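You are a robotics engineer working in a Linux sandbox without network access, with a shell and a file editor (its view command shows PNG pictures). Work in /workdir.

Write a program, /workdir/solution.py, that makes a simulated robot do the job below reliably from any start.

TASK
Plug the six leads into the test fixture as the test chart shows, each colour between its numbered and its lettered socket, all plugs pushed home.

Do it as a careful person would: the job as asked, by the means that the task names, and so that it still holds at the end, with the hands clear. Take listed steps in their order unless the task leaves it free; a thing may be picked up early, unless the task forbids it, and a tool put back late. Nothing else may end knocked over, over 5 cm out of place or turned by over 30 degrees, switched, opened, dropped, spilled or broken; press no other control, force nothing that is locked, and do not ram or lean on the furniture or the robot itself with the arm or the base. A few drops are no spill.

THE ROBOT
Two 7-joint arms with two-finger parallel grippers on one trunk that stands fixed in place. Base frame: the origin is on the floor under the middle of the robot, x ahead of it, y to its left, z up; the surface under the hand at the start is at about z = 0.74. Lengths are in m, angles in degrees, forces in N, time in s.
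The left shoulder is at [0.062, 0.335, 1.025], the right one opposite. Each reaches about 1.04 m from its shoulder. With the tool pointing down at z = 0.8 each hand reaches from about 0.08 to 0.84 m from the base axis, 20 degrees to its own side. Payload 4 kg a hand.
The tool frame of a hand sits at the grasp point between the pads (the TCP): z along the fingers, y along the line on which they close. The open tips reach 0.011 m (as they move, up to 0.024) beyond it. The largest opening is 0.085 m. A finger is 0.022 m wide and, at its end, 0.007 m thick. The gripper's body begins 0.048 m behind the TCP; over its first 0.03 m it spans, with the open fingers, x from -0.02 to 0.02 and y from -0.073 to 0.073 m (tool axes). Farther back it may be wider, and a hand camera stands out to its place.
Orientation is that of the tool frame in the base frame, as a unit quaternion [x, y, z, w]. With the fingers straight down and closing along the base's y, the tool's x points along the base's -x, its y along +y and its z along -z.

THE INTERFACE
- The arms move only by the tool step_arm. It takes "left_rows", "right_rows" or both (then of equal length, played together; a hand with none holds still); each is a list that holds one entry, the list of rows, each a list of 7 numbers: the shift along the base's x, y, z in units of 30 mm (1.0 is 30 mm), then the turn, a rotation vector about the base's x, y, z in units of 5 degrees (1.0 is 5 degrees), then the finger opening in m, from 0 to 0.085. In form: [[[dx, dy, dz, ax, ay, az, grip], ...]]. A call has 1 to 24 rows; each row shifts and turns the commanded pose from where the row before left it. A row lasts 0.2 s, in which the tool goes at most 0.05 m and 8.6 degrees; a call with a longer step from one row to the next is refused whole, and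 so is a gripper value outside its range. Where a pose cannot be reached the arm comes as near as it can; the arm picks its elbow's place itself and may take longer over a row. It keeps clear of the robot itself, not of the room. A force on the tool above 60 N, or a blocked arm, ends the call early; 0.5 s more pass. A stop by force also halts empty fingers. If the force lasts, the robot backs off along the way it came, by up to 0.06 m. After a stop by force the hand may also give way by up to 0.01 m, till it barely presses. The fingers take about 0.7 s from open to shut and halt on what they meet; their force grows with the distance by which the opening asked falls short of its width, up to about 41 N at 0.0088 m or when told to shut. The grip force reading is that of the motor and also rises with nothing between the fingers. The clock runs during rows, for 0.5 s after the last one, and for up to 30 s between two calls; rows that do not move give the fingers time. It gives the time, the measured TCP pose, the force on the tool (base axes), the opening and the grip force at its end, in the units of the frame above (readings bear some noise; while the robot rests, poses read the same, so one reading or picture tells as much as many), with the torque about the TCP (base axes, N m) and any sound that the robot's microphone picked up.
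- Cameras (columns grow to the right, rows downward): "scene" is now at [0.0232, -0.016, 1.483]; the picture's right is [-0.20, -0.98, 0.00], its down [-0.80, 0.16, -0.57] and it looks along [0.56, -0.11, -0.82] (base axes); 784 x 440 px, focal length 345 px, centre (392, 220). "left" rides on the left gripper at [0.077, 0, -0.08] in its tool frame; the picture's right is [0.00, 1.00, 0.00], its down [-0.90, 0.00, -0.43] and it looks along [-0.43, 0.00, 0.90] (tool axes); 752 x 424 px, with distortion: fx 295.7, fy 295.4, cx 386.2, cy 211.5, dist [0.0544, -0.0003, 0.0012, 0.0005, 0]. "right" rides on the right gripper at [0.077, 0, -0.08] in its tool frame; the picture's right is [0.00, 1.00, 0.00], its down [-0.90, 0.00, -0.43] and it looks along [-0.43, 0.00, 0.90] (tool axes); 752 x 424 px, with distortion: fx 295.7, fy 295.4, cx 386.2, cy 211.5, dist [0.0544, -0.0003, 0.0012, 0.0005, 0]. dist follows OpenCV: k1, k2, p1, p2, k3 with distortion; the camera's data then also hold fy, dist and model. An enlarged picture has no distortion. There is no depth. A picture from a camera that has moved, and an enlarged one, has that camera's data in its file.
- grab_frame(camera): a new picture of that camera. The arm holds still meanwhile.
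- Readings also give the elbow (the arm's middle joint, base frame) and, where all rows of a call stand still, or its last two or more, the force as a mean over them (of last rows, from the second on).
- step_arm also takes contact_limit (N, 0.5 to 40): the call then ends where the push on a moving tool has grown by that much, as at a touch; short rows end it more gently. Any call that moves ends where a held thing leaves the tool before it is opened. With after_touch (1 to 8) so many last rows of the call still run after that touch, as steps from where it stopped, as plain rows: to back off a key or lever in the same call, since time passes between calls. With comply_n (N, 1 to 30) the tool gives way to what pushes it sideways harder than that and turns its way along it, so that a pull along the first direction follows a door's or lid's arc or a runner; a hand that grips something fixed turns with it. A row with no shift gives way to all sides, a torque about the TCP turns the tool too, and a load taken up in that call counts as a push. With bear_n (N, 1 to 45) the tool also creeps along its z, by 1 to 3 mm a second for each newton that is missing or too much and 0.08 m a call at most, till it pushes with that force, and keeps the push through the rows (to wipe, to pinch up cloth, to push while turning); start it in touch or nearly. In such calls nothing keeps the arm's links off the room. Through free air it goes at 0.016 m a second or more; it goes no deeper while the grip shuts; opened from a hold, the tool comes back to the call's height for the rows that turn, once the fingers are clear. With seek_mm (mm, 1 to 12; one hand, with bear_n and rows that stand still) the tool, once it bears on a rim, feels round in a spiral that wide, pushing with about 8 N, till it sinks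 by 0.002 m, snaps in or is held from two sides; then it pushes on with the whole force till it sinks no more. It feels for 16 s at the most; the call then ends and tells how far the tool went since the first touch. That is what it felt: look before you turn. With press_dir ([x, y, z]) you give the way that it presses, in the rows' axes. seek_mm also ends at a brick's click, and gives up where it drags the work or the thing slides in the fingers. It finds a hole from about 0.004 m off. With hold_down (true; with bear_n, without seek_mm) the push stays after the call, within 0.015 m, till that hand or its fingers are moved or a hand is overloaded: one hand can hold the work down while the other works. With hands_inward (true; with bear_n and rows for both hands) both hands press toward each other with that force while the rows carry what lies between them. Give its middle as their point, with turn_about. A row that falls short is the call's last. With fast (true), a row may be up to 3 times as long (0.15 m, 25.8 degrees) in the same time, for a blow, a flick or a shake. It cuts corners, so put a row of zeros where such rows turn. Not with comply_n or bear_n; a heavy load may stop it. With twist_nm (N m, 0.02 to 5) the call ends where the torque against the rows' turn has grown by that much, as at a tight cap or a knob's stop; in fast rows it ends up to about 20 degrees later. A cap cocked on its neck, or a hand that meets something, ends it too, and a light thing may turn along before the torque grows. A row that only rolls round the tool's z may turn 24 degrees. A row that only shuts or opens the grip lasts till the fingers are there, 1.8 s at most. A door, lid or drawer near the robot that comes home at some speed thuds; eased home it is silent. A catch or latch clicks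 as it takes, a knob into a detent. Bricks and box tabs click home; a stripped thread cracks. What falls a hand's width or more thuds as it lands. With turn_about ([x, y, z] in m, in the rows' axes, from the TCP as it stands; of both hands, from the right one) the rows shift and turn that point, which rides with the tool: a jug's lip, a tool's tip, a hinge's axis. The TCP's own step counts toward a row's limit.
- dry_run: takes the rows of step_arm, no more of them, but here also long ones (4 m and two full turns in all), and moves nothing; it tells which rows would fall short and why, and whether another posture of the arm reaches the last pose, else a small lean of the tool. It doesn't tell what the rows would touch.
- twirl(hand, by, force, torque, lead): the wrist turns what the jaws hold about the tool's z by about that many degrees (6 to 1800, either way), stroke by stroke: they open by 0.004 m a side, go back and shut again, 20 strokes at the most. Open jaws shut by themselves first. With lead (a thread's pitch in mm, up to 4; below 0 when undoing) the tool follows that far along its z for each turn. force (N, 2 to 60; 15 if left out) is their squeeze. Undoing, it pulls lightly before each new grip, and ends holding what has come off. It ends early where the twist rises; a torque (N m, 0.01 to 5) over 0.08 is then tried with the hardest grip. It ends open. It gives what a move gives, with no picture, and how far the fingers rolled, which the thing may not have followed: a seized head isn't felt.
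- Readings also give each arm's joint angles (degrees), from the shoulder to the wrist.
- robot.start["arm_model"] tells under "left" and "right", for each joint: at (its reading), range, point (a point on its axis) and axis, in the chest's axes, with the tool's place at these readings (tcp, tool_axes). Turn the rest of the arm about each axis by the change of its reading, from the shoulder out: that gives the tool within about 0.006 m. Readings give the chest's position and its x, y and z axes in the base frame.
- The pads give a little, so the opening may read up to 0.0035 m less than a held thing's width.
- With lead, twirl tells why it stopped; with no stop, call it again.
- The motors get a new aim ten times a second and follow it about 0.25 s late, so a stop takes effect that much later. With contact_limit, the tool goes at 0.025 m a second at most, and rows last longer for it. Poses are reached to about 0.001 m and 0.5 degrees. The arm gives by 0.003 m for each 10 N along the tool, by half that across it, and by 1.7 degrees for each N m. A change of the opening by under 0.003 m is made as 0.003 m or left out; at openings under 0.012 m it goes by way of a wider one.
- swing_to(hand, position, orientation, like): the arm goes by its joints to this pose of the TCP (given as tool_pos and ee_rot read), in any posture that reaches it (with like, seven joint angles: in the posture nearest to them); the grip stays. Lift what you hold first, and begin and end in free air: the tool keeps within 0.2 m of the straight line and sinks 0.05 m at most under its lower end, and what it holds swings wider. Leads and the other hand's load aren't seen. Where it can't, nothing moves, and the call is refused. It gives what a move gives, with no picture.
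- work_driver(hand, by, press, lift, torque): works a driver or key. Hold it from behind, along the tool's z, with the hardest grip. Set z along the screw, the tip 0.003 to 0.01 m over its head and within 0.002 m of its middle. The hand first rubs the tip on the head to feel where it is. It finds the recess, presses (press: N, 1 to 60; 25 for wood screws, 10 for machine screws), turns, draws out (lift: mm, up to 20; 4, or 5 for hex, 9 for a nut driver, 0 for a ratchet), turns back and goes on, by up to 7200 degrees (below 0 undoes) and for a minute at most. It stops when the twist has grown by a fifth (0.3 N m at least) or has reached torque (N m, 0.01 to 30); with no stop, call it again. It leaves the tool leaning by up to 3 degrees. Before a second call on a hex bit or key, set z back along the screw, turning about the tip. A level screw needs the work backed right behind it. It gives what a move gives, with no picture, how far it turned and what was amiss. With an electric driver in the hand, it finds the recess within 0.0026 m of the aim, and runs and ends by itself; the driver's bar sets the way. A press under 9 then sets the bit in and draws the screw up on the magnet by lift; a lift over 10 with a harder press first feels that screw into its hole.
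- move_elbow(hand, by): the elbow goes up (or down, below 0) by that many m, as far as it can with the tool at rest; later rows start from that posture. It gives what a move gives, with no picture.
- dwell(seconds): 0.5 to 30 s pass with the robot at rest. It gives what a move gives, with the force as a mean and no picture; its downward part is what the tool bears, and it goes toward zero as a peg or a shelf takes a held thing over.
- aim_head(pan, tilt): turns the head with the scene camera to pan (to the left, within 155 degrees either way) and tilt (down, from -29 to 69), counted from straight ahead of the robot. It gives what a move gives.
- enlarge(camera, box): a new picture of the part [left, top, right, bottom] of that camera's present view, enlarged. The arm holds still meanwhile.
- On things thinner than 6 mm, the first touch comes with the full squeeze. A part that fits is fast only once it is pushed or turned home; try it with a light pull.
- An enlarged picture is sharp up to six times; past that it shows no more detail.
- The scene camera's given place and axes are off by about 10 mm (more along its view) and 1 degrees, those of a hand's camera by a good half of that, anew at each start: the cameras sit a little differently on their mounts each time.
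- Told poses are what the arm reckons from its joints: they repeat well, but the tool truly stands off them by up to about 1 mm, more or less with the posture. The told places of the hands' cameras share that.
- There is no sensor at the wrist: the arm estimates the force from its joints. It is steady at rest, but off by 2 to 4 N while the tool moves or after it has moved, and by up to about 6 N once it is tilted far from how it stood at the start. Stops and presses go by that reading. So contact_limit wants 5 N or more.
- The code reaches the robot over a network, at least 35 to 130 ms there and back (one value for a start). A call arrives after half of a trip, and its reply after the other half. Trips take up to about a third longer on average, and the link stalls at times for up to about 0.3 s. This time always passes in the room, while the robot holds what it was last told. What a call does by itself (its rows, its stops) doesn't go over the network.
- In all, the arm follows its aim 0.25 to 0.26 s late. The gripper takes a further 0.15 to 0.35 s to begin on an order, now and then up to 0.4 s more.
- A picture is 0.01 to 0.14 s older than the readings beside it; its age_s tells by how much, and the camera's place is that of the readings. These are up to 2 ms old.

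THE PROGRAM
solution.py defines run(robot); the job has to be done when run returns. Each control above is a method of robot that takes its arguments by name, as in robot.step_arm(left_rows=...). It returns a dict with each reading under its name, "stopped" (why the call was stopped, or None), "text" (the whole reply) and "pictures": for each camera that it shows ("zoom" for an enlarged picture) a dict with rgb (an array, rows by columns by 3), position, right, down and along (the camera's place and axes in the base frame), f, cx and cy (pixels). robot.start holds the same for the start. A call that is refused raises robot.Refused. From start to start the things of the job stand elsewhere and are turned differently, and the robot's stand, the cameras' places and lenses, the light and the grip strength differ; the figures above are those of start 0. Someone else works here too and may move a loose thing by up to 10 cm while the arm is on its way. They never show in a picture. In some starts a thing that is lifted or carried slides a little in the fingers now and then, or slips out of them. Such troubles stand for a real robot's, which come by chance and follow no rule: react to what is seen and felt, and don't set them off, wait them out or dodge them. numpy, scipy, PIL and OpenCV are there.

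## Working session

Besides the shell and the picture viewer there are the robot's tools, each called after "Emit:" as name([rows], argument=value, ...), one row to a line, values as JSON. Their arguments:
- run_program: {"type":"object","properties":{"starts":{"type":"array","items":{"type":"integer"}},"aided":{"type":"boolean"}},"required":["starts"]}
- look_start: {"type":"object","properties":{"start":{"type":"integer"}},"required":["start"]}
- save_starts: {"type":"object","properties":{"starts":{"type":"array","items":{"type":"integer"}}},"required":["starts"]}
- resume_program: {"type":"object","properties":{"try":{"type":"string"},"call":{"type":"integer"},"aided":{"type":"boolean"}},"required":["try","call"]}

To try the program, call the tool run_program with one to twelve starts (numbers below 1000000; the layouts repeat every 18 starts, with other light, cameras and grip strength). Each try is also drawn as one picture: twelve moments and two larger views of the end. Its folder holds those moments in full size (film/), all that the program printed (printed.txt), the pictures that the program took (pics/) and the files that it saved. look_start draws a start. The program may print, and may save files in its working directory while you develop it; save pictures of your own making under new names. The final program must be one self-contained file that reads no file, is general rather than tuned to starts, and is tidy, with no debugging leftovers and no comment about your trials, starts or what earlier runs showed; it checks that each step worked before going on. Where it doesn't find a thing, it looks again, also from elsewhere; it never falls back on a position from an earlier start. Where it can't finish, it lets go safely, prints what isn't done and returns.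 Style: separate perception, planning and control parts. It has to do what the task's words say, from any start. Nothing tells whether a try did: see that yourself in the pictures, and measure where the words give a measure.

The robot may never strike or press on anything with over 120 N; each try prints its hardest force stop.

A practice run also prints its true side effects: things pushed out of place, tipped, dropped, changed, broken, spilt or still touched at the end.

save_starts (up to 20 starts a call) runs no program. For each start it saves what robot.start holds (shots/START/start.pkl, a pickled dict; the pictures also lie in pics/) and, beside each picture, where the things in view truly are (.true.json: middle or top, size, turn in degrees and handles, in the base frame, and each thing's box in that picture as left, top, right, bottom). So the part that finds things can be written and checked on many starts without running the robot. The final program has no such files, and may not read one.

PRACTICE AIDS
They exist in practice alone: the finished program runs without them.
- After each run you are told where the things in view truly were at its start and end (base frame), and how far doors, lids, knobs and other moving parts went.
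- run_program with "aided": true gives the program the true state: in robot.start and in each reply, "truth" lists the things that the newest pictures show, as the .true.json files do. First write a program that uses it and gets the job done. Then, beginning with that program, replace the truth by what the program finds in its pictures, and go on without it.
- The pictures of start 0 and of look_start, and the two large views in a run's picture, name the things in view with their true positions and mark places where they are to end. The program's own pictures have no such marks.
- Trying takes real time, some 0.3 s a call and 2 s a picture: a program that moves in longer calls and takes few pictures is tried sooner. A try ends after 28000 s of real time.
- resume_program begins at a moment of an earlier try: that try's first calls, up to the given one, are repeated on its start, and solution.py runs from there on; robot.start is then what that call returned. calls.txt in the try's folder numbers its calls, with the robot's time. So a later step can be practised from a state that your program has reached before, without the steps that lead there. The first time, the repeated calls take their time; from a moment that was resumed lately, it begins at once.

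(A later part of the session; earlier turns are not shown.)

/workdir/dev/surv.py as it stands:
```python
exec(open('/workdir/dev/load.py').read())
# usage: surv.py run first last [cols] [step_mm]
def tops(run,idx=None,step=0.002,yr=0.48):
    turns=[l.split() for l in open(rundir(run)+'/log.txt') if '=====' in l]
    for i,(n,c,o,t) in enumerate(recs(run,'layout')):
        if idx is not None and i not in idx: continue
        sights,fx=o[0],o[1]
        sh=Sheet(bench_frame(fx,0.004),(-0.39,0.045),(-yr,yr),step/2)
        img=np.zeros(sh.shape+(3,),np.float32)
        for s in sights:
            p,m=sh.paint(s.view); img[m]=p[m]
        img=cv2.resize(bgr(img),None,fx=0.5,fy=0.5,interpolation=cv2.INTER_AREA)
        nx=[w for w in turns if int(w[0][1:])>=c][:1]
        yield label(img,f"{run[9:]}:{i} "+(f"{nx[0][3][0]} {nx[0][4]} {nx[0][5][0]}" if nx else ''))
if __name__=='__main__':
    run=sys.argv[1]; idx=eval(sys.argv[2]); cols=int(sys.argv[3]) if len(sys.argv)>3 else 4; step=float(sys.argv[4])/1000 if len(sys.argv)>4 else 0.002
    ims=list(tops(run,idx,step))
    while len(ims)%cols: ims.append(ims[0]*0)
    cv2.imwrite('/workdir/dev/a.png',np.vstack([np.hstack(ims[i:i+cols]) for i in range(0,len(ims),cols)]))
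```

```bash
cd /workdir
python3 dev/turns.py 033_start134 '[7,8,9,10,18,19,20,21,22,23,24,25,26,27,28,29,30,31]' 220 2>&1 | head -220; cat runs/033_start134/printed.txt | tail -20
```

```text
[321 536s] ===== plain yellow two-pin (607.0 -134.7 746.8 | -112.5 0.0 0.0) q0.74
[330 553s] measure_plug yellow two-pin (608.3 -134.2 746.9 | 61.8 -0.0 -0.0) q0.81 (3.5s)
[330 553s] inspect right
[335 565s] grasp (-63.8 3.5 -3.7 | -47.7 15.0 0.0) open 34 yaw 14 snag 2 entry [ -0. -36.  14.]
[337 568s] took (44.2 0.0 -8.7 | 0.0 -10.3 0.0) 2.4
[337 568s] way_out [-60.  25.   5.] stay=True
[346 586s] __init__ blat(-48,-119,15,q0.8) blub(-74,-348,8,q0.9) blut(-82,-289,8,q0.9) redb(-70,298,-15,q0.9) redt(-57,357,-15,q0.9) yelt(-26,-8,38,q0.8)
[346 586s] ===== plain yellow two-pin (599.0 -118.7 746.8 | 37.5 0.0 0.0) q0.80
[355 606s] measure_plug yellow two-pin (599.2 -117.4 746.9 | 41.5 0.0 0.0) q0.88 (3.0s)
[355 606s] inspect right
[360 616s] grasp (-74.0 4.4 -3.7 | -7.9 15.0 -0.0) open 18 yaw 34 snag 1 entry [-12.   0.  14.]
[362 619s] took (72.4 0.0 -15.3 | 0.0 -14.8 0.0) 2.4
[362 619s] way_out [-42.  17.   5.] stay=True
[371 638s] __init__ blat(-48,-119,15,q0.8) blub(-74,-348,8,q0.9) blut(-82,-289,8,q0.9) redb(-70,298,-15,q0.9) redt(-57,357,-15,q0.9) yelt(-42,13,45,q0.9)
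[371 638s] ===== plain yellow two-pin (583.1 -97.7 746.8 | 45.0 0.0 0.0) q0.86
[380 657s] measure_plug yellow two-pin (584.0 -99.3 746.7 | 45.6 0.0 0.0) q0.92 (1.6s)
[380 657s] inspect left
[384 665s] grasp (-26.0 0.7 -1.8 | 0.0 -0.0 -19.0) open 14 yaw 46 snag 0 entry [0. 0. 0.]
[386 668s] took (26.2 -0.0 1.3 | 0.0 -0.0 0.0) 7.2
[386 668s] way_out [-23. -10.   5.] stay=True
[395 684s] __init__ blat(-48,-119,15,q0.8) blub(-74,-348,8,q0.9) blut(-82,-289,8,q0.9) redb(-70,298,-15,q0.9) redt(-57,357,-15,q0.9) yelt(-65,3,45,q0.9)
[395 684s] ===== plain yellow two-pin (560.0 -107.6 746.8 | 45.0 0.0 0.0) q0.91
[404 700s] measure_plug yellow two-pin (560.2 -106.8 746.9 | 47.8 -0.0 -0.0) q0.95 (1.5s)
[404 700s] inspect right
[408 709s] grasp (-23.3 -1.4 -6.6 | -60.1 -0.0 0.0) open 13 yaw -12 snag 0 entry [0. 0. 0.]
[409 711s]    step_arm stopped in row 5 (right hand): the force on the tool changed by as much as was asked; the commanded pose now lies on the row's line, as far along as the tool got
[409 711s] PRINT yellow two-pin plug: the fingers came down on something
[415 724s] __init__ blat(-48,-119,15,q0.8) blub(-74,-348,8,q0.9) blut(-82,-289,8,q0.9) redb(-70,298,-15,q0.9) redt(-57,357,-15,q0.9) yelt(-65,3,45,q0.9)
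[669 1205s] ===== plain yellow two-pin (612.1 -61.7 746.8 | 15.0 0.0 0.0) q0.55
[678 1220s] measure_plug yellow two-pin (604.0 -71.0 746.7 | 43.2 -0.0 -0.0) q0.74 (3.0s)
[678 1220s] inspect left
[682 1230s] grasp (-130.4 -27.0 -6.4 | 26.3 -0.0 0.0) open 13 yaw 70 snag 1 entry [0. 0. 0.]
[684 1232s] took (128.9 -0.0 6.0 | 0.0 -0.1 0.0) 3.2
[684 1232s] way_out [-10. -23.   5.] stay=True
[688 1244s]    step_arm left hand out of reach, approached as far as the arm can: row 9 (row 9: joint 4 at its end (1 is at the shoulder); short by 0.021 m and 0.0 degrees)
[689 1247s] give_slack SLACK
[690 1260s]    step_arm left hand out of reach, approached as far as the arm can: row 15 (row 15: joint 4 at its end (1 is at the shoulder); short by 0.023 m and 0.0 degrees)
[691 1263s] give_slack SLACK
[697 1271s] __init__ yelt(-30,20,45,q0.8)
[697 1271s] ===== plain yellow two-pin (595.0 -90.7 746.8 | 45.0 0.0 0.0) q0.81
[706 1283s] measure_plug yellow two-pin (595.2 -89.1 746.9 | 45.0 -0.0 -0.0) q0.63 (2.6s)
[706 1283s] inspect right
[710 1296s] grasp (-26.0 0.7 -2.0 | -0.0 -0.0 -19.0) open 14 yaw 45 snag 0 entry [0. 0. 0.]
[712 1298s] took (25.9 -0.0 1.5 | 0.0 0.1 0.0) 7.2
[712 1298s] way_out [-46.  46.   5.] stay=True
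[721 1318s] __init__ yelt(-71,79,68,q0.8)
[721 1318s] ===== plain yellow two-pin (554.1 -31.6 746.8 | 67.5 0.0 0.0) q0.78
[730 1332s] measure_plug yellow two-pin (555.6 -33.1 746.7 | 69.9 0.0 0.0) q0.62 (2.2s)
[730 1332s] inspect left
[735 1342s] grasp (-33.9 1.2 -3.6 | -5.2 15.0 0.0) open 13 yaw 65 snag 22 entry [ -0. -24.  14.]
[737 1344s] took (33.2 0.0 -5.3 | 0.0 -15.0 0.0) 2.9
[737 1344s] way_out [  0. -65.   5.] stay=True
[746 1369s] __init__ yelt(-54,28,60,q0.9)
[746 1369s] ===== plain yellow two-pin (571.1 -82.7 746.8 | 60.0 0.0 0.0) q0.85
[755 1380s] measure_plug yellow two-pin (571.5 -81.8 747.0 | 59.2 0.5 0.0) q0.78 (2.2s)
[755 1380s] inspect right
[760 1392s] grasp (-26.0 0.7 -1.9 | 0.0 -0.5 -19.0) open 14 yaw 59 snag 0 entry [0. 0. 0.]
[762 1395s] took (26.1 -0.0 2.4 | 0.0 0.6 0.0) 7.2
[762 1395s] way_out [  0. -25.   5.] stay=True
[771 1414s] __init__ yelt(-39,17,52,q0.8)
[771 1414s] ===== plain yellow two-pin (586.0 -93.7 746.8 | 52.5 0.0 0.0) q0.84
[780 1427s] measure_plug yellow two-pin (587.3 -94.7 746.7 | 50.2 0.0 0.0) q0.91 (1.4s)
[780 1427s] inspect left
[784 1434s] grasp (-64.0 -8.2 49.6 | 56.8 -0.0 0.0) open 18 yaw 107 snag 0 entry [0. 0. 0.]
[787 1439s] PRINT yellow two-pin plug: the fingers shut to 0.0 mm
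[793 1451s] __init__ yelt(-39,17,52,q0.8)
[793 1451s] ===== plain yellow two-pin (586.0 -93.7 746.8 | 52.5 0.0 0.0) q0.84
[802 1464s] measure_plug yellow two-pin (587.8 -94.6 746.7 | 50.2 0.0 -0.0) q0.90 (1.5s)
[802 1464s] inspect left
[806 1473s] grasp (-34.5 2.4 41.1 | -12.0 -0.0 0.0) open 18 yaw 38 snag 0 entry [0. 0. 0.]
[809 1477s] PRINT yellow two-pin plug: the fingers shut to 0.0 mm
[815 1490s] __init__ yelt(-39,17,52,q0.8)
[815 1490s] ===== plain yellow two-pin (586.0 -93.7 746.8 | 52.5 0.0 0.0) q0.84
[824 1503s] measure_plug yellow two-pin (587.3 -94.9 746.7 | 50.0 0.0 -0.0) q0.90 (1.6s)
[824 1503s] inspect left
[828 1511s] grasp (-28.5 3.9 11.8 | -45.7 -0.0 0.0) open 26 yaw 4 snag 0 entry [0. 0. 0.]
[831 1515s] PRINT yellow two-pin plug: the fingers shut to 0.0 mm
[837 1529s] __init__ yelt(-39,17,52,q0.8)
[837 1529s] ===== tug yellow two-pin (586.1 -93.7 746.8 | 52.5 0.0 0.0) q0.84
[841 1543s] grasp (-43.4 2.5 -3.7 | -27.0 15.0 0.0) open 26 yaw 26 snag 13 entry [0. 0. 0.]
[842 1544s] PRINT yellow two-pin plug: the fingers came down on something
[849 1560s] __init__ yelt(-37,17,52,q0.9)
[849 1560s] ===== plain yellow two-pin (588.1 -93.7 746.8 | 52.5 0.0 0.0) q0.86
[858 1573s] measure_plug yellow two-pin (589.0 -94.8 746.7 | 52.1 0.0 0.0) q0.93 (1.1s)
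[858 1573s] inspect left
[862 1580s] grasp (-101.2 4.8 -6.4 | 21.4 -0.0 0.0) open 18 yaw 73 snag 0 entry [0. 0. 0.]
[864 1583s] took (92.7 -0.0 6.8 | 0.0 0.2 0.0) 3.2
[864 1583s] way_out [-18. -18.   5.] stay=True
[873 1602s] __init__ yelt(-38,10,45,q0.9)
[873 1602s] ===== plain yellow two-pin (587.0 -100.7 746.8 | 45.0 0.0 0.0) q0.85
[882 1614s] measure_plug yellow two-pin (587.3 -100.9 746.9 | 43.4 -0.0 -0.0) q0.94 (1.9s)
[882 1614s] inspect right
[886 1624s] grasp (3.5 14.4 48.1 | -17.3 15.0 0.0) open 18 yaw 26 snag 0 entry [0. 0. 0.]
[889 1628s] PRINT yellow two-pin plug: the fingers shut to 0.0 mm
[895 1640s] __init__ yelt(-38,10,45,q0.9)
[895 1640s] ===== plain yellow two-pin (587.0 -100.7 746.8 | 45.0 0.0 0.0) q0.86
[904 1653s] measure_plug yellow two-pin (587.1 -100.7 746.9 | 43.5 -0.0 -0.0) q0.95 (1.7s)
[904 1653s] inspect right
[909 1667s] grasp (-26.0 0.7 -2.0 | 0.0 -0.0 -19.0) open 14 yaw 43 snag 0 entry [12.  0. 14.]
[911 1670s] took (25.8 -0.0 0.9 | 0.0 -0.0 0.0) 7.2
[911 1670s] way_out [-25.   0.   5.] stay=True
[913 1673s]    step_arm stopped in row 1 (right hand): the held thing left the tool
[920 1688s] __init__ yelt(-49,18,52,q0.9)
[920 1688s] ===== plain yellow two-pin (576.0 -92.7 746.8 | 52.5 0.0 0.0) q0.88
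[929 1701s] measure_plug yellow two-pin (577.5 -93.2 746.7 | 52.4 0.0 0.0) q0.94 (1.2s)
[929 1701s] inspect left
[933 1708s] grasp (-109.5 -3.5 -6.2 | 28.5 -0.0 0.0) open 18 yaw 81 snag 1 entry [0. 0. 0.]
[935 1711s] took (97.6 -0.0 6.3 | 0.0 0.0 0.0) 3.2
[935 1711s] way_out [-23. -10.   5.] stay=True
[944 1729s] __init__ yelt(-54,7,45,q0.9)
[944 1729s] ===== plain yellow two-pin (571.0 -103.7 746.8 | 45.0 0.0 0.0) q0.86
[953 1742s] measure_plug yellow two-pin (571.3 -103.1 746.9 | 45.8 -0.0 -0.0) q0.95 (1.5s)
[953 1742s] inspect right
[957 1752s] grasp (4.1 12.1 47.5 | -16.1 -0.0 0.0) open 18 yaw 30 snag 0 entry [0. 0. 0.]
[960 1756s] PRINT yellow two-pin plug: the fingers shut to 0.0 mm
[966 1767s] __init__ yelt(-54,7,45,q0.9)
[966 1767s] ===== plain yellow two-pin (571.0 -103.7 746.8 | 45.0 0.0 0.0) q0.86
[975 1779s] measure_plug yellow two-pin (571.2 -103.2 746.9 | 45.9 -0.0 -0.0) q0.95 (1.7s)
[975 1779s] inspect right
[979 1788s] grasp (6.7 14.7 27.8 | -50.8 -0.0 0.0) open 13 yaw -5 snag 2 entry [0. 0. 0.]
[982 1792s] PRINT yellow two-pin plug: the fingers shut to 0.0 mm
[988 1805s] __init__ yelt(-54,7,45,q0.9)
[988 1805s] PRINT Not plugged in: yellow two-pin
[988 1805s] real 3198
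yellow two-pin plug: the fingers came down on something
yellow two-pin plug: the fingers shut to 0.0 mm
yellow two-pin plug: the fingers shut to 0.0 mm
yellow two-pin plug: the fingers shut to 0.0 mm
yellow two-pin plug: the fingers came down on something
yellow two-pin plug: the fingers shut to 0.0 mm
yellow two-pin plug: the fingers shut to 0.0 mm
yellow two-pin plug: the fingers shut to 0.0 mm
Not plugged in: yellow two-pin
```

```bash
cd /workdir; cat src/70_job.py
```

```text
# ======================================================================================
# Control: one hand at work
# ======================================================================================

SET_IN_FORCE, PUSH_FORCE = 16.0, {TWO_PIN: 31.0, BARREL: 25.0}
PUSHES = [(0.8, 0, 0), (1, 0, 0), (1, 0, 0.001), (1, 0, -0.001), (1.1, 0.001, 0), (1.1, -0.001, 0)]  # strength, y, z


class Hand:
    """An arm with its camera. `fixture` is where this arm, with its own small errors, finds the fixture."""

    def __init__(self, robot, name):
        self.name, self.arm, self.reach = name, Arm(robot, name), Reach(robot.start, name)
        self.camera = Camera(robot, name, self.arm)
        self.fixture = None

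    def park(self):
        self.arm.swing(park_pose(self.name), PARK_POSTURE)

    def retire(self):
        self.arm.try_move(park_pose(self.name), step=0.046, turn=8.4)
        self.park()

    def calibrate(self, fixture):
        for _ in range(3):
            pictures = []
            for pose in calibration_poses(self.reach, fixture):
                self.arm.try_move(pose)
                self.arm.hold_still(1)
                pictures.append(self.camera.look().picture)
            mount, found, error = calibrate(pictures, fixture, [0.015, 0.015, 0.003, 1.5])
            if error < 1.5:
                self.camera.mount, self.fixture = mount, found
                self.camera.balance = colour_balance(View(pictures[0], mount), found)
                return
            fixture = fixture.shifted(np.array([-0.02, 0.0, 0.01]))
        raise Setback(f"the {self.name} camera does not make out the sockets")

    def sight(self, point, half, mat_edge=-np.inf):
        return Sight(self.camera.look_at(point + box_part((-half, half), (-half, half), (0,))), self.fixture, mat_edge)

    def scan(self, mat_edge):
        """Sights of this hand's side of the bench."""
        sights = []
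        for x, y in ((-0.09, 0.45), (-0.09, 0.25), (-0.09, 0.05), (-0.26, 0.05), (-0.26, 0.25), (-0.26, 0.45)):
            target = bench_frame(self.fixture).outer([x, self.reach.side * y, 0])
            for pose in close_look_poses(self.reach, self.fixture, target)[-1:]:
                self.arm.try_move(pose)
                self.arm.hold_still(1)
                sights.append(self.sight(target, 0.12, mat_edge))
        return sights

    def inspect(self, plug, kinds, further):
        """Looks at a plug, and that much `further` along its cord: which kind it is, where it lies, and what lies round it."""
        sights = []
        middle = plug.frame.outer([-0.015 - 0.3 * further, 0, 0]) - 0.5 * further * self.fixture.axes[:, 0]
        for pose in close_look_poses(self.reach, self.fixture, middle, turn_along(self.reach, self.fixture, plug)):
            self.arm.try_move(pose)
            self.arm.hold_still(1)
            sights.append(self.sight(middle, 0.075 + 0.4 * further))
        bench_z = bench_frame(self.fixture).origin[2]
        plug = measure_plug(sights, plug, kinds, bench_z) if len(sights) > 1 else None
        if plug is None:
            raise Setback("it was not seen from close by")
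        return plug, find_clutter(sights, plug, bench_z, 0.09 + further)

    def approach(self, grasp, above):
        """Brings the open fingers to just over a grasp."""
        arm = self.arm
        arm.set_grip(grasp.opening)
        path = [replace(above, origin=np.r_[above.origin[:2], max(above.origin[2], arm.aim.origin[2])]), above]
        if not arm.can_follow(*path, grasp.landing, grasp.pose):
            raise Setback("the arm cannot follow the way to it")
        arm.move(*path)
        arm.lower_to(grasp.landing.shifted((0.02 - grasp.entry[2]) * UP))
        if any(grasp.entry):
            arm.move(grasp.landing, grasp.pose.shifted(grasp.entry[2] * UP), step=0.005, contact_limit=TOUCH)

    def grip(self, grasp):
        self.arm.set_grip(0.0)
        opening = self.arm.opening
        if not grasp.widths[0] < opening < grasp.widths[1]:
            self.arm.set_grip(grasp.opening)
            raise Setback(f"the fingers shut to {1000 * opening:.1f} mm")

    def take(self, plug, grasp, anyhow=False):
        """Grips a plug that lies under the fingers; if it has moved, only with `anyhow`.

        Gives the plug as it sits in the hand's frame, or None if it is held otherwise than planned.
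        """
        doubt = LYING_DOUBT * [1, 1, 1, 1, 0.01, 0.01]
        in_place = grasp.by_cord or confirm_plug(self.sight(plug.frame.origin, 0.03), plug, doubt, 0.003)
        if not (in_place or anyhow):
            raise Setback("it has moved")
        self.arm.lower_to(grasp.pose)
        held, (least, most) = as_held(plug, self.arm.pose), grasp.widths
        self.grip(grasp if grasp.by_cord else replace(grasp, widths=(min(least, 0.0055), 1.15 * BODY_WIDTH[plug.kind])))
        return held if in_place and least < self.arm.opening < most else None

    def carry(self, *poses):
        """Moves gently; makes sure that a held plug stays in the fingers and that no cord is pulled taut."""
        opening = self.arm.opening
        for _ in range(2):
            arrived = self.arm.gets_to(*poses, step=0.025, turn=7.0, contact_limit=TOUCH)
            if self.arm.opening < opening - 0.003:
                raise Setback("it slipped in the fingers")
            if arrived:
                return
            self.give_slack()
        raise Setback(f"something holds the {self.name} hand back")

    def draw(self, grasp, end):
        """Skims over the mat with what the fingers have just gripped, and leaves it there."""
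        try:
            self.carry(grasp.pose.shifted(SKIM_HEIGHT * UP), end)
        finally:
            self.lay_down(self.arm.aim.shifted(-SKIM_HEIGHT * UP), grasp.opening)

    def give_slack(self):
        """Moves toward the middle of the sockets, which slackens any plugged-in cord that clings to a finger."""
        way = (np.array([-0.07, 0.0, 0.0]) - self.fixture.inner(self.arm.pose.origin)) * (1, 1, 0)
        if way[0] > 0.01:
            way *= min(1.0, 0.05 / np.linalg.norm(way))
            self.arm.try_move(self.arm.pose.shifted(self.fixture.axes @ way), step=0.012, contact_limit=TOUCH)

    def look_at_held(self, held):
        expected = replace(held, frame=self.arm.pose.carry(held.frame))
        return self.sight(expected.frame.outer([-0.004, 0, 0]), 0.035), expected

    def check_held(self, held, strict):
        """Looks how a plug sits in the fingers. Only its place to the side can be measured finely."""
        sight, expected = self.look_at_held(held)
        seen = confirm_plug(sight, expected, HELD_DOUBT, 0.004)
        if seen:
            aside = np.clip(expected.frame.inner(seen.frame.origin)[1], -0.0015, 0.0015)
            return replace(held, frame=held.frame.shifted(aside * held.frame.axes[:, 1]))
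        if strict:
            raise Setback("it does not sit in the fingers as it was taken")
        return held

    def lay_down(self, pose, opening):
        if self.arm.aim.origin[2] > pose.origin[2] + 0.03:
            self.arm.try_move(pose.shifted(0.02 * UP), step=0.02)
        self.arm.try_move(pose.shifted(0.001 * UP), step=0.005, contact_limit=TOUCH)
        self.arm.set_grip(opening)

    def plug_in(self, held, seat):
        """Sets a held plug into its socket, pushes, and lets go. Tells whether it snapped home."""
        arm, ahead = self.arm, self.fixture.axes[:, 0]
        home = self.fixture.carry(seat).carry(held.frame.inverse)
        mouth = home.shifted(-PIN_LENGTH[held.kind] * ahead)

        def entered(depth):
            return arm.snapped or (arm.pose.origin - mouth.origin) @ ahead > depth

        self.carry(mouth.shifted(0.035 * UP - 0.007 * ahead), mouth.shifted(-0.007 * ahead))
        off = arm.aim.origin - arm.pose.origin
        arm.snapped, arm.idle_force = False, arm.force
        arm.try_move(mouth.shifted(0.008 * ahead + off * ramp(np.abs(off), 0.0004, 0.001)), step=0.003)
        arm.push(ahead, home, SET_IN_FORCE)
        lines = [home]
        if not entered(0.3 * PIN_LENGTH[held.kind]):
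            arm.ease_off(ahead)
            arm.hold_still(6, bear_n=14, seek_mm=5, press_dir=ahead.tolist())
            arm.aim = arm.pose
            aside = self.fixture.axes @ (self.fixture.axes.T @ (arm.pose.origin - home.origin) * (0, 1, 1))
            lines.append(home.shifted(aside))
            if not entered(0.0023) and np.linalg.norm(aside) > 0.003:
                raise Setback("it did not find the socket")
            if not arm.snapped:
                arm.try_move(arm.pose.shifted(-aside), step=0.002)
        for line in lines:
            if not arm.snapped and not entered(PIN_LENGTH[held.kind] + 0.002):
                self.push_home(line, PUSH_FORCE[held.kind])
        arm.ease_off(ahead)
        if not entered(0.0023):
            raise Setback("it did not go into the socket")
        arm.set_grip(BODY_WIDTH[held.kind] + 0.01)
        return arm.snapped

    def push_home(self, home, force):
        """Pushes until the plug snaps or slides in the fingers. Each new push allows for how the arm gave way sideways."""
        arm, ahead = self.arm, self.fixture.axes[:, 0]
        furthest = home.shifted(0.003 * ahead)
        for count, (strength, y, z) in enumerate(PUSHES):
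            if count:
                give = self.fixture.axes.T @ (arm.pose.origin - arm.aim.origin)
                depth = (arm.pose.origin - home.origin) @ ahead
                offset = np.r_[depth, np.clip((y, z) - give[1:], -0.0024, 0.0024)]
                arm.try_move(home.shifted(self.fixture.axes @ offset), step=0.006)
            arm.push(ahead, furthest, strength * force)
            if arm.snapped or (furthest.origin - arm.pose.origin) @ ahead <= 0:
                break
        arm.ease_off(ahead)

    def press_home(self, grasp, force):
        """Grips a plug that stands proud of its socket, and pushes. Tells whether it snapped home."""
        arm = self.arm
        arm.lower_to(grasp.pose)
        arm.snapped, arm.idle_force = False, arm.force
        self.grip(grasp)
        self.push_home(grasp.pose.shifted((HOME_X - PROUD_X + 0.001) * self.fixture.axes[:, 0] + DROOP * UP), force)
        return arm.snapped


# ======================================================================================
# The job
# ======================================================================================

MOST_TURNS, MOST_SETBACKS = 90, 24
TIP_OVER = 42.0  # by how much a plug that stands on its edge is rolled before it is let go


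class Job:
    def __init__(self, robot):
        self.robot = robot
        self.hands = {name: Hand(robot, name) for name in HANDS}
        self.head = Camera(robot, "scene")
        self.fixture = self.planner = self.mat_edge = self.unused_face = self.at_work = self.just_freed = None
        self.seated, self.setbacks, self.shifts = {}, Counter(), Counter()
        self.tried, self.found_at, self.mirages = defaultdict(list), defaultdict(list), []

    def prepare(self):
        for hand in self.hands.values():
            hand.park()
        self.locate_fixture()
        for hand in self.hands.values():
            hand.calibrate(self.fixture)
            self.fixture = hand.fixture
            hand.retire()
        found = [hand.fixture for hand in self.hands.values()]
        self.fixture = Frame(np.mean([frame.origin for frame in found], axis=0), np.mean([frame.yaw for frame in found]))
        chart = self.look_at_chart()
        self.locate_fixture()
        self.mat_edge = find_mat_edge(self.bench_sight((-0.5, -0.1), (-0.4, 0.4)), self.fixture)
        self.unused_face = self.face_view()
        self.planner = Planner({name: hand.reach for name, hand in self.hands.items()}, self.fixture, chart, self.seated)

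    def locate_fixture(self):
        """Finds the fixture with the head camera and takes that camera's bearings on it."""
        for y in (0.0, 0.3, -0.3):
            rough = self.fixture or find_fixture(self.head.turn_to(np.array([0.6, y, ROUGH_BENCH_Z])))
            if rough is None:
                continue
            self.head.turn_to(rough.outer([-0.1, y / 3, 0]))
            view = self.head.look_at(rough.outer(box_part((0,), (-0.38, 0.38), (-0.06, 0.06))))
            doubt = [0.0005, 0.0005, 0.0005, 0.1] if self.fixture else [0.03, 0.03, 0.003, 3.0]
            mount, fixture, error = calibrate([view.picture], rough, doubt)
            if error < 1.5:
                self.head.mount, self.fixture = mount, fixture
                self.head.balance = colour_balance(View(view.picture, mount), fixture)
                return
        raise Setback("the test fixture was not found")

    def look_at_chart(self):
        for y, half in ((0.0, 0.38), (0.0, 0.28), (0.2, 0.3), (-0.2, 0.3), (0.0, 0.5)):
            self.head.turn_to(self.fixture.outer([0.22, y, 0.2]))
            with suppress(Setback):
                return read_chart(self.head.look_at(self.fixture.outer(box_part((0.22,), (y - half, y + half), (0.0, 0.42)))))
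        raise Setback("the test chart could not be read")

    def bench_sight(self, xs, ys):
        view = self.head.look_at(bench_frame(self.fixture).outer(box_part(xs, ys, (0,))))
        return Sight(view, self.fixture, self.mat_edge or -np.inf)

    def face_view(self):
        return self.head.look_at(self.fixture.outer(box_part((0, -0.04), (-0.3, 0.3), (-0.05, 0.05))))

    def check_sockets(self):
        """Looks which plugs are still in their sockets, and which of them stand proud."""
        view = self.face_view()
        for name in list(self.seated):
            state = socket_state(view, self.unused_face, self.fixture, self.planner.chart[name])
            if state == EMPTY:
                del self.seated[name]
            elif state == PROUD and self.setbacks[name] < MOST_SETBACKS / 2:
                self.seated[name] = PROUD

    def survey(self):
        """Finds the loose plugs with the head camera, and with the hands' cameras if that misses one."""
        sights = [self.bench_sight((self.mat_edge - 0.04, 0.01), ys) for ys in ((-0.04, 0.52), (-0.52, 0.04))]
        layout = Layout(sights, self.fixture, self.mat_edge, set(self.planner.chart) - set(self.seated), self.mirages)
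        for hand in self.hands.values():
            if layout.missing:
                self.at_work = hand
                layout.add_plugs(hand.scan(self.mat_edge))
                self.withdraw()
        return layout

    def next_plug(self, layout):
        """The plug to deal with next, and whether it is only to be laid out of its partner's way."""
        def rank(plug):
            return order.trouble(plug.name) + 0.5 * max(self.setbacks[plug.name] - 1, 0) - 1.5 * (plug.name == self.just_freed)

        order = Order(self.planner, layout)
        proud = [self.planner.set_in(name, self.fixture) for name, state in self.seated.items() if state == PROUD]
        hanging = [Plug(*name, frame) for name in layout.missing for frame in layout.overhang(name[0])[:1]]
        leaning = [plug for plug in (self.planner.set_in(name, self.fixture) for name in layout.missing) if layout.clutter(plug).cord]
        loose = sorted(layout.plugs.values(), key=rank)
        plug = next((plug for plug in proud + hanging + leaning + loose if self.setbacks[plug.name] < MOST_SETBACKS), None)
        other = layout.plugs.get(plug.partner) if plug in loose else None
        if other and self.attempts(other) < 4 and self.planner.in_the_way(other, layout):
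            return other, True
        return plug, False

    def attempts(self, plug):
        return self.setbacks[plug.name] + self.shifts[plug.name]

    def stuck(self, plug):
        """Notes where a plug is found, and tells whether the last few attempts have all left it there."""
        places = self.found_at[plug.name]
        places[:] = [place for place in places if np.linalg.norm(place - plug.frame.origin) < 0.01] + [plug.frame.origin]
        return len(places) % (2 if plug.name in self.seated else 4) == 0

    def work(self):
        for _ in range(MOST_TURNS):
            self.check_sockets()
            layout = self.survey()
            plug, aside = self.next_plug(layout)
            if plug is None:
                return
            self.just_freed = None
            try:
                if plug.name in layout.missing and layout.overhang(plug.colour):
                    self.haul_in(plug.name, layout)
                elif plug.name in layout.missing or self.stuck(plug):
                    self.tug(plug, layout)
                elif plug.name in self.seated:
                    self.press_home(plug.name, layout)
                else:
                    self.handle(plug, layout, aside)
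                self.just_freed = None if aside else plug.name
            except (Setback, self.robot.Refused) as setback:
                print(f"{plug.colour} {plug.kind} plug: {setback}")
                self.setbacks[plug.name] += 1
            self.withdraw()

    def choose_hand(self, plug, aside=False):
        """The hand for a plug: the one at work if that will do; after setbacks they take turns."""
        names = self.planner.hands_for(plug, aside)
        if not (self.at_work and self.at_work.name in names):
            self.withdraw()
            self.at_work = self.hands[names[self.setbacks[plug.name] % len(names)]]
        return self.at_work

    def inspect(self, plug, aside):
        """Looks at a plug from close by, and again with the other hand if that one turns out to suit it better."""
        kinds = [kind for kind in KINDS if (plug.colour, kind) not in self.seated]
        hand = self.choose_hand(plug, aside)
        further = 0.07 * (self.setbacks[plug.name] > 0 and self.planner.cramped(hand.name, plug))
        self.mirages.append(plug)
        plug, clutter = hand.inspect(plug, kinds, further)
        if any(np.linalg.norm(self.fixture.inner(plug.frame.origin) - self.planner.seat(name).origin) < 0.012 for name in self.seated):
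            raise Setback("a seated plug was taken for it")
        self.mirages.pop()
        if self.choose_hand(plug, aside) is not hand:
            plug, clutter = self.at_work.inspect(plug, kinds, further)
        return self.at_work, plug, clutter

    def handle(self, plug, layout, aside):
        """Plugs a plug in, or else moves it to where that can be done."""
        planner = self.planner
        hand, plug, clutter = self.inspect(plug, aside)
        attempts, tried = self.attempts(plug), self.tried[plug.name]
        plugging = None if aside else planner.freest(hand.name, planner.ways_in(hand.name, plug), clutter, tried)
        direct = plugging is not None and hindrance(plugging, clutter) < 14 + 6 * attempts and attempts % 5 < 4
        grasp = plugging if direct else planner.freest(hand.name, planner.ways_to_shift(hand.name, plug, clutter), clutter, tried)
        if grasp is None:
            raise Setback("there is no way to take it")
        tried.append(grasp)
        self.setbacks[plug.name] += not direct and self.shifts[plug.name] > 1
        self.shifts[plug.name] += not direct
        only_drawn = grasp.by_cord or (plugging is not None and not direct and attempts % 5 < 3)
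        hand.approach(grasp, planner.raised(grasp.landing))
        held = hand.take(plug, grasp, anyhow=any(grasp.entry) or len(self.found_at[plug.name]) > 1)
        if only_drawn or held is None:
            hand.draw(grasp, planner.way_out(hand.name, plug, grasp, clutter, to_stay=True))
            self.setbacks[plug.name] += direct
            return
        drawn = planner.way_out(hand.name, plug, grasp, clutter, to_stay=False)
        try:
            hand.carry(grasp.pose.shifted(SKIM_HEIGHT * UP), drawn)
            hand.carry(planner.raised(drawn))
            if attempts < 6 and cord_on(*hand.look_at_held(held)):
                hand.lay_down(drawn.shifted(-SKIM_HEIGHT * UP), grasp.opening)
            elif direct:
                if held.on_edge:
                    hand, held, grasp = self.hand_over(hand, held)
                hand.carry(planner.showing_pose(hand.name, plug.name))
                snapped = hand.plug_in(hand.check_held(held, attempts < 4), planner.seat(plug.name))
                self.seated[plug.name] = HOME if snapped else PROUD
                self.mirages.clear()
        finally:
            if hand.arm.grip == 0:
                self.put_down(hand, held, grasp, layout)
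        if self.seated.get(plug.name) == PROUD:
            self.press_home(plug.name, layout)

    def tug(self, plug, layout):
        """Draws a plug that the fingers do not get hold of, as when it leans on the fixture, a little way by its cord."""
        self.setbacks[plug.name] += 1
        self.seated.pop(plug.name, None)
        clutter = layout.clutter(plug)
        hand_name, grasp = self.planner.tug(plug, clutter, self.tried[plug.name])
        self.tried[plug.name].append(grasp)
        hand = self.at_work = self.hands[hand_name]
        hand.approach(grasp, self.planner.raised(grasp.landing))
        hand.take(plug, grasp)
        hand.draw(grasp, self.planner.way_out(hand_name, plug, grasp, clutter, to_stay=True))

    def haul_in(self, name, layout):
        """Lifts a plug that hangs over the bench's edge back onto the mat, by its cord."""
        self.setbacks[name] += 1
        hand_name, grasp, path = self.planner.haul(name, layout)
        hand = self.at_work = self.hands[hand_name]
        hand.approach(grasp, self.planner.raised(grasp.pose))
        hand.arm.lower_to(grasp.pose)
        hand.grip(grasp)
        try:
            hand.carry(self.planner.raised(grasp.pose, 0.04), *path)
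        finally:
            hand.lay_down(self.planner.raised(hand.arm.aim, 0.015), grasp.opening)

    def hand_over(self, giver, held):
        """Passes a plug that is held on edge to the other hand, in which it lies flat. Gives that hand, plug and grasp."""
        taker = self.hands[OTHER[giver.name]]
        grasp = self.planner.taking_grasp(taker.name, held.name)
        standby = grasp.pose.shifted(0.1 * grasp.pose.axes[:, 2])
        giver.carry(self.planner.giving_pose(giver.name, held))
        taker.arm.set_grip(grasp.opening)
        leaving = taker
        try:
            taker.arm.move(standby)
            taker.arm.move(grasp.pose, step=0.01, contact_limit=TOUCH)
            offered = giver.arm.pose.carry(held.frame)
            held = as_held(replace(held, frame=replace(offered, roll=0.0)), taker.arm.pose)
            taker.grip(grasp)
            giver.arm.set_grip(giver.arm.opening + 0.008)
            self.at_work, leaving = taker, giver
        finally:
            leaving.arm.try_move(leaving.arm.pose.shifted(0.1 * leaving.arm.pose.axes[:, 2]), step=0.02)
            leaving.retire()
        return taker, held, grasp

    def press_home(self, name, layout):
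        """Takes fresh grips on a plug that stands proud and pushes it home, or else takes it out again."""
        del self.seated[name]
        hand = self.choose_hand(self.planner.set_in(name, self.fixture))
        plug = self.planner.set_in(name, hand.fixture)
        grasps = [grasp for choice in (shoulder_grasps, pressing_grasps)
                  for grasp in list(self.planner.ways_in(hand.name, plug, choice(plug)))[:1]]
        self.seated[name] = PROUD
        if not grasps:
            raise Setback("there is no way to take it")
        for grasp in grasps:
            hand.approach(grasp, self.planner.raised(grasp.pose))
            if hand.press_home(grasp, 1.3 * PUSH_FORCE[plug.kind]):
                self.seated[name] = HOME
                hand.arm.set_grip(grasp.opening)
                return
        del self.seated[name]
        self.put_down(hand, as_held(plug, grasp.pose), grasp, layout)
        raise Setback("it did not snap home")

    def put_down(self, hand, held, grasp, layout):
        arm = hand.arm
        arm.aim = arm.pose
        if self.fixture.inner(arm.pose.origin)[0] > -0.06:
            arm.try_move(arm.pose.shifted(-0.035 * self.fixture.axes[:, 0]), step=0.01)
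        if arm.opening > 0.001:
            with suppress(Setback):
                hand.carry(self.planner.raised(arm.aim))
                plug = replace(held, frame=arm.pose.carry(held.frame))
                tip_over = TIP_OVER * (-1) ** self.shifts[plug.name]
                places = self.planner.resting_places(plug, layout, 0.05 * np.clip(self.shifts[plug.name] - 1, 0, 3))
                pose = self.planner.resting_pose(hand.name, plug, replace(grasp, pose=arm.pose), places, tip_over) or grasp.pose
                hand.carry(self.planner.raised(pose))
                hand.lay_down(pose, grasp.opening + 0.004)
        if arm.grip == 0:
            hand.lay_down(self.planner.raised(arm.aim, 0.015), grasp.opening + 0.004)

    def withdraw(self):
        """Takes the hand at work up and out of the head camera's view."""
        hand, self.at_work = self.at_work, None
        if hand is None:
            return
        arm = hand.arm
        arm.aim = arm.pose
        for _ in range(3):
            if self.planner.bench.inner(arm.pose.origin)[2] < 0.18:
                back = -0.004 * self.fixture.axes[:, 0] * (self.fixture.inner(arm.pose.origin)[0] > -0.08)
                with suppress(Setback):
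                    hand.carry(arm.pose.shifted(0.02 * UP + back), self.planner.raised(arm.pose.shifted(4 * back), 0.2))
        hand.retire()


def run(robot):
    job = Job(robot)
    try:
        job.prepare()
        job.work()
    except (Setback, robot.Refused) as setback:
        print(f"Stopped: {setback}")
    left = [f"{colour} {kind}" for colour, kind in product(COLOURS, KINDS) if job.seated.get((colour, kind)) != HOME]
    print("Not plugged in: " + ", ".join(left) if left else "All twelve plugs are home.")
```

```bash
cd /workdir/dev; python3 survm.py 033 '{134:[0,1,2,3,4,5,7,18,22]}' 3 1.0 2>&1 | tail -3; cat survm.py | head -40; ls ../runs/033_start134 | head
```

```text
exec(open('/workdir/dev/surv.py').read().split("if __name__")[0])
# usage: survm.py NNN '{start:[idx]}' cols step
ims=[im for s,idx in eval(sys.argv[2]).items() for im in tops(f'{sys.argv[1]}_start{s}',idx,float(sys.argv[4])/1000)]
cols=int(sys.argv[3])
while len(ims)%cols: ims.append(ims[0]*0)
cv2.imwrite('/workdir/dev/a.png',np.vstack([np.hstack(ims[i:i+cols]) for i in range(0,len(ims),cols)]))
calls.txt
film
film.png
log.txt
pics
printed.txt
rec.pkl
solution.py
```

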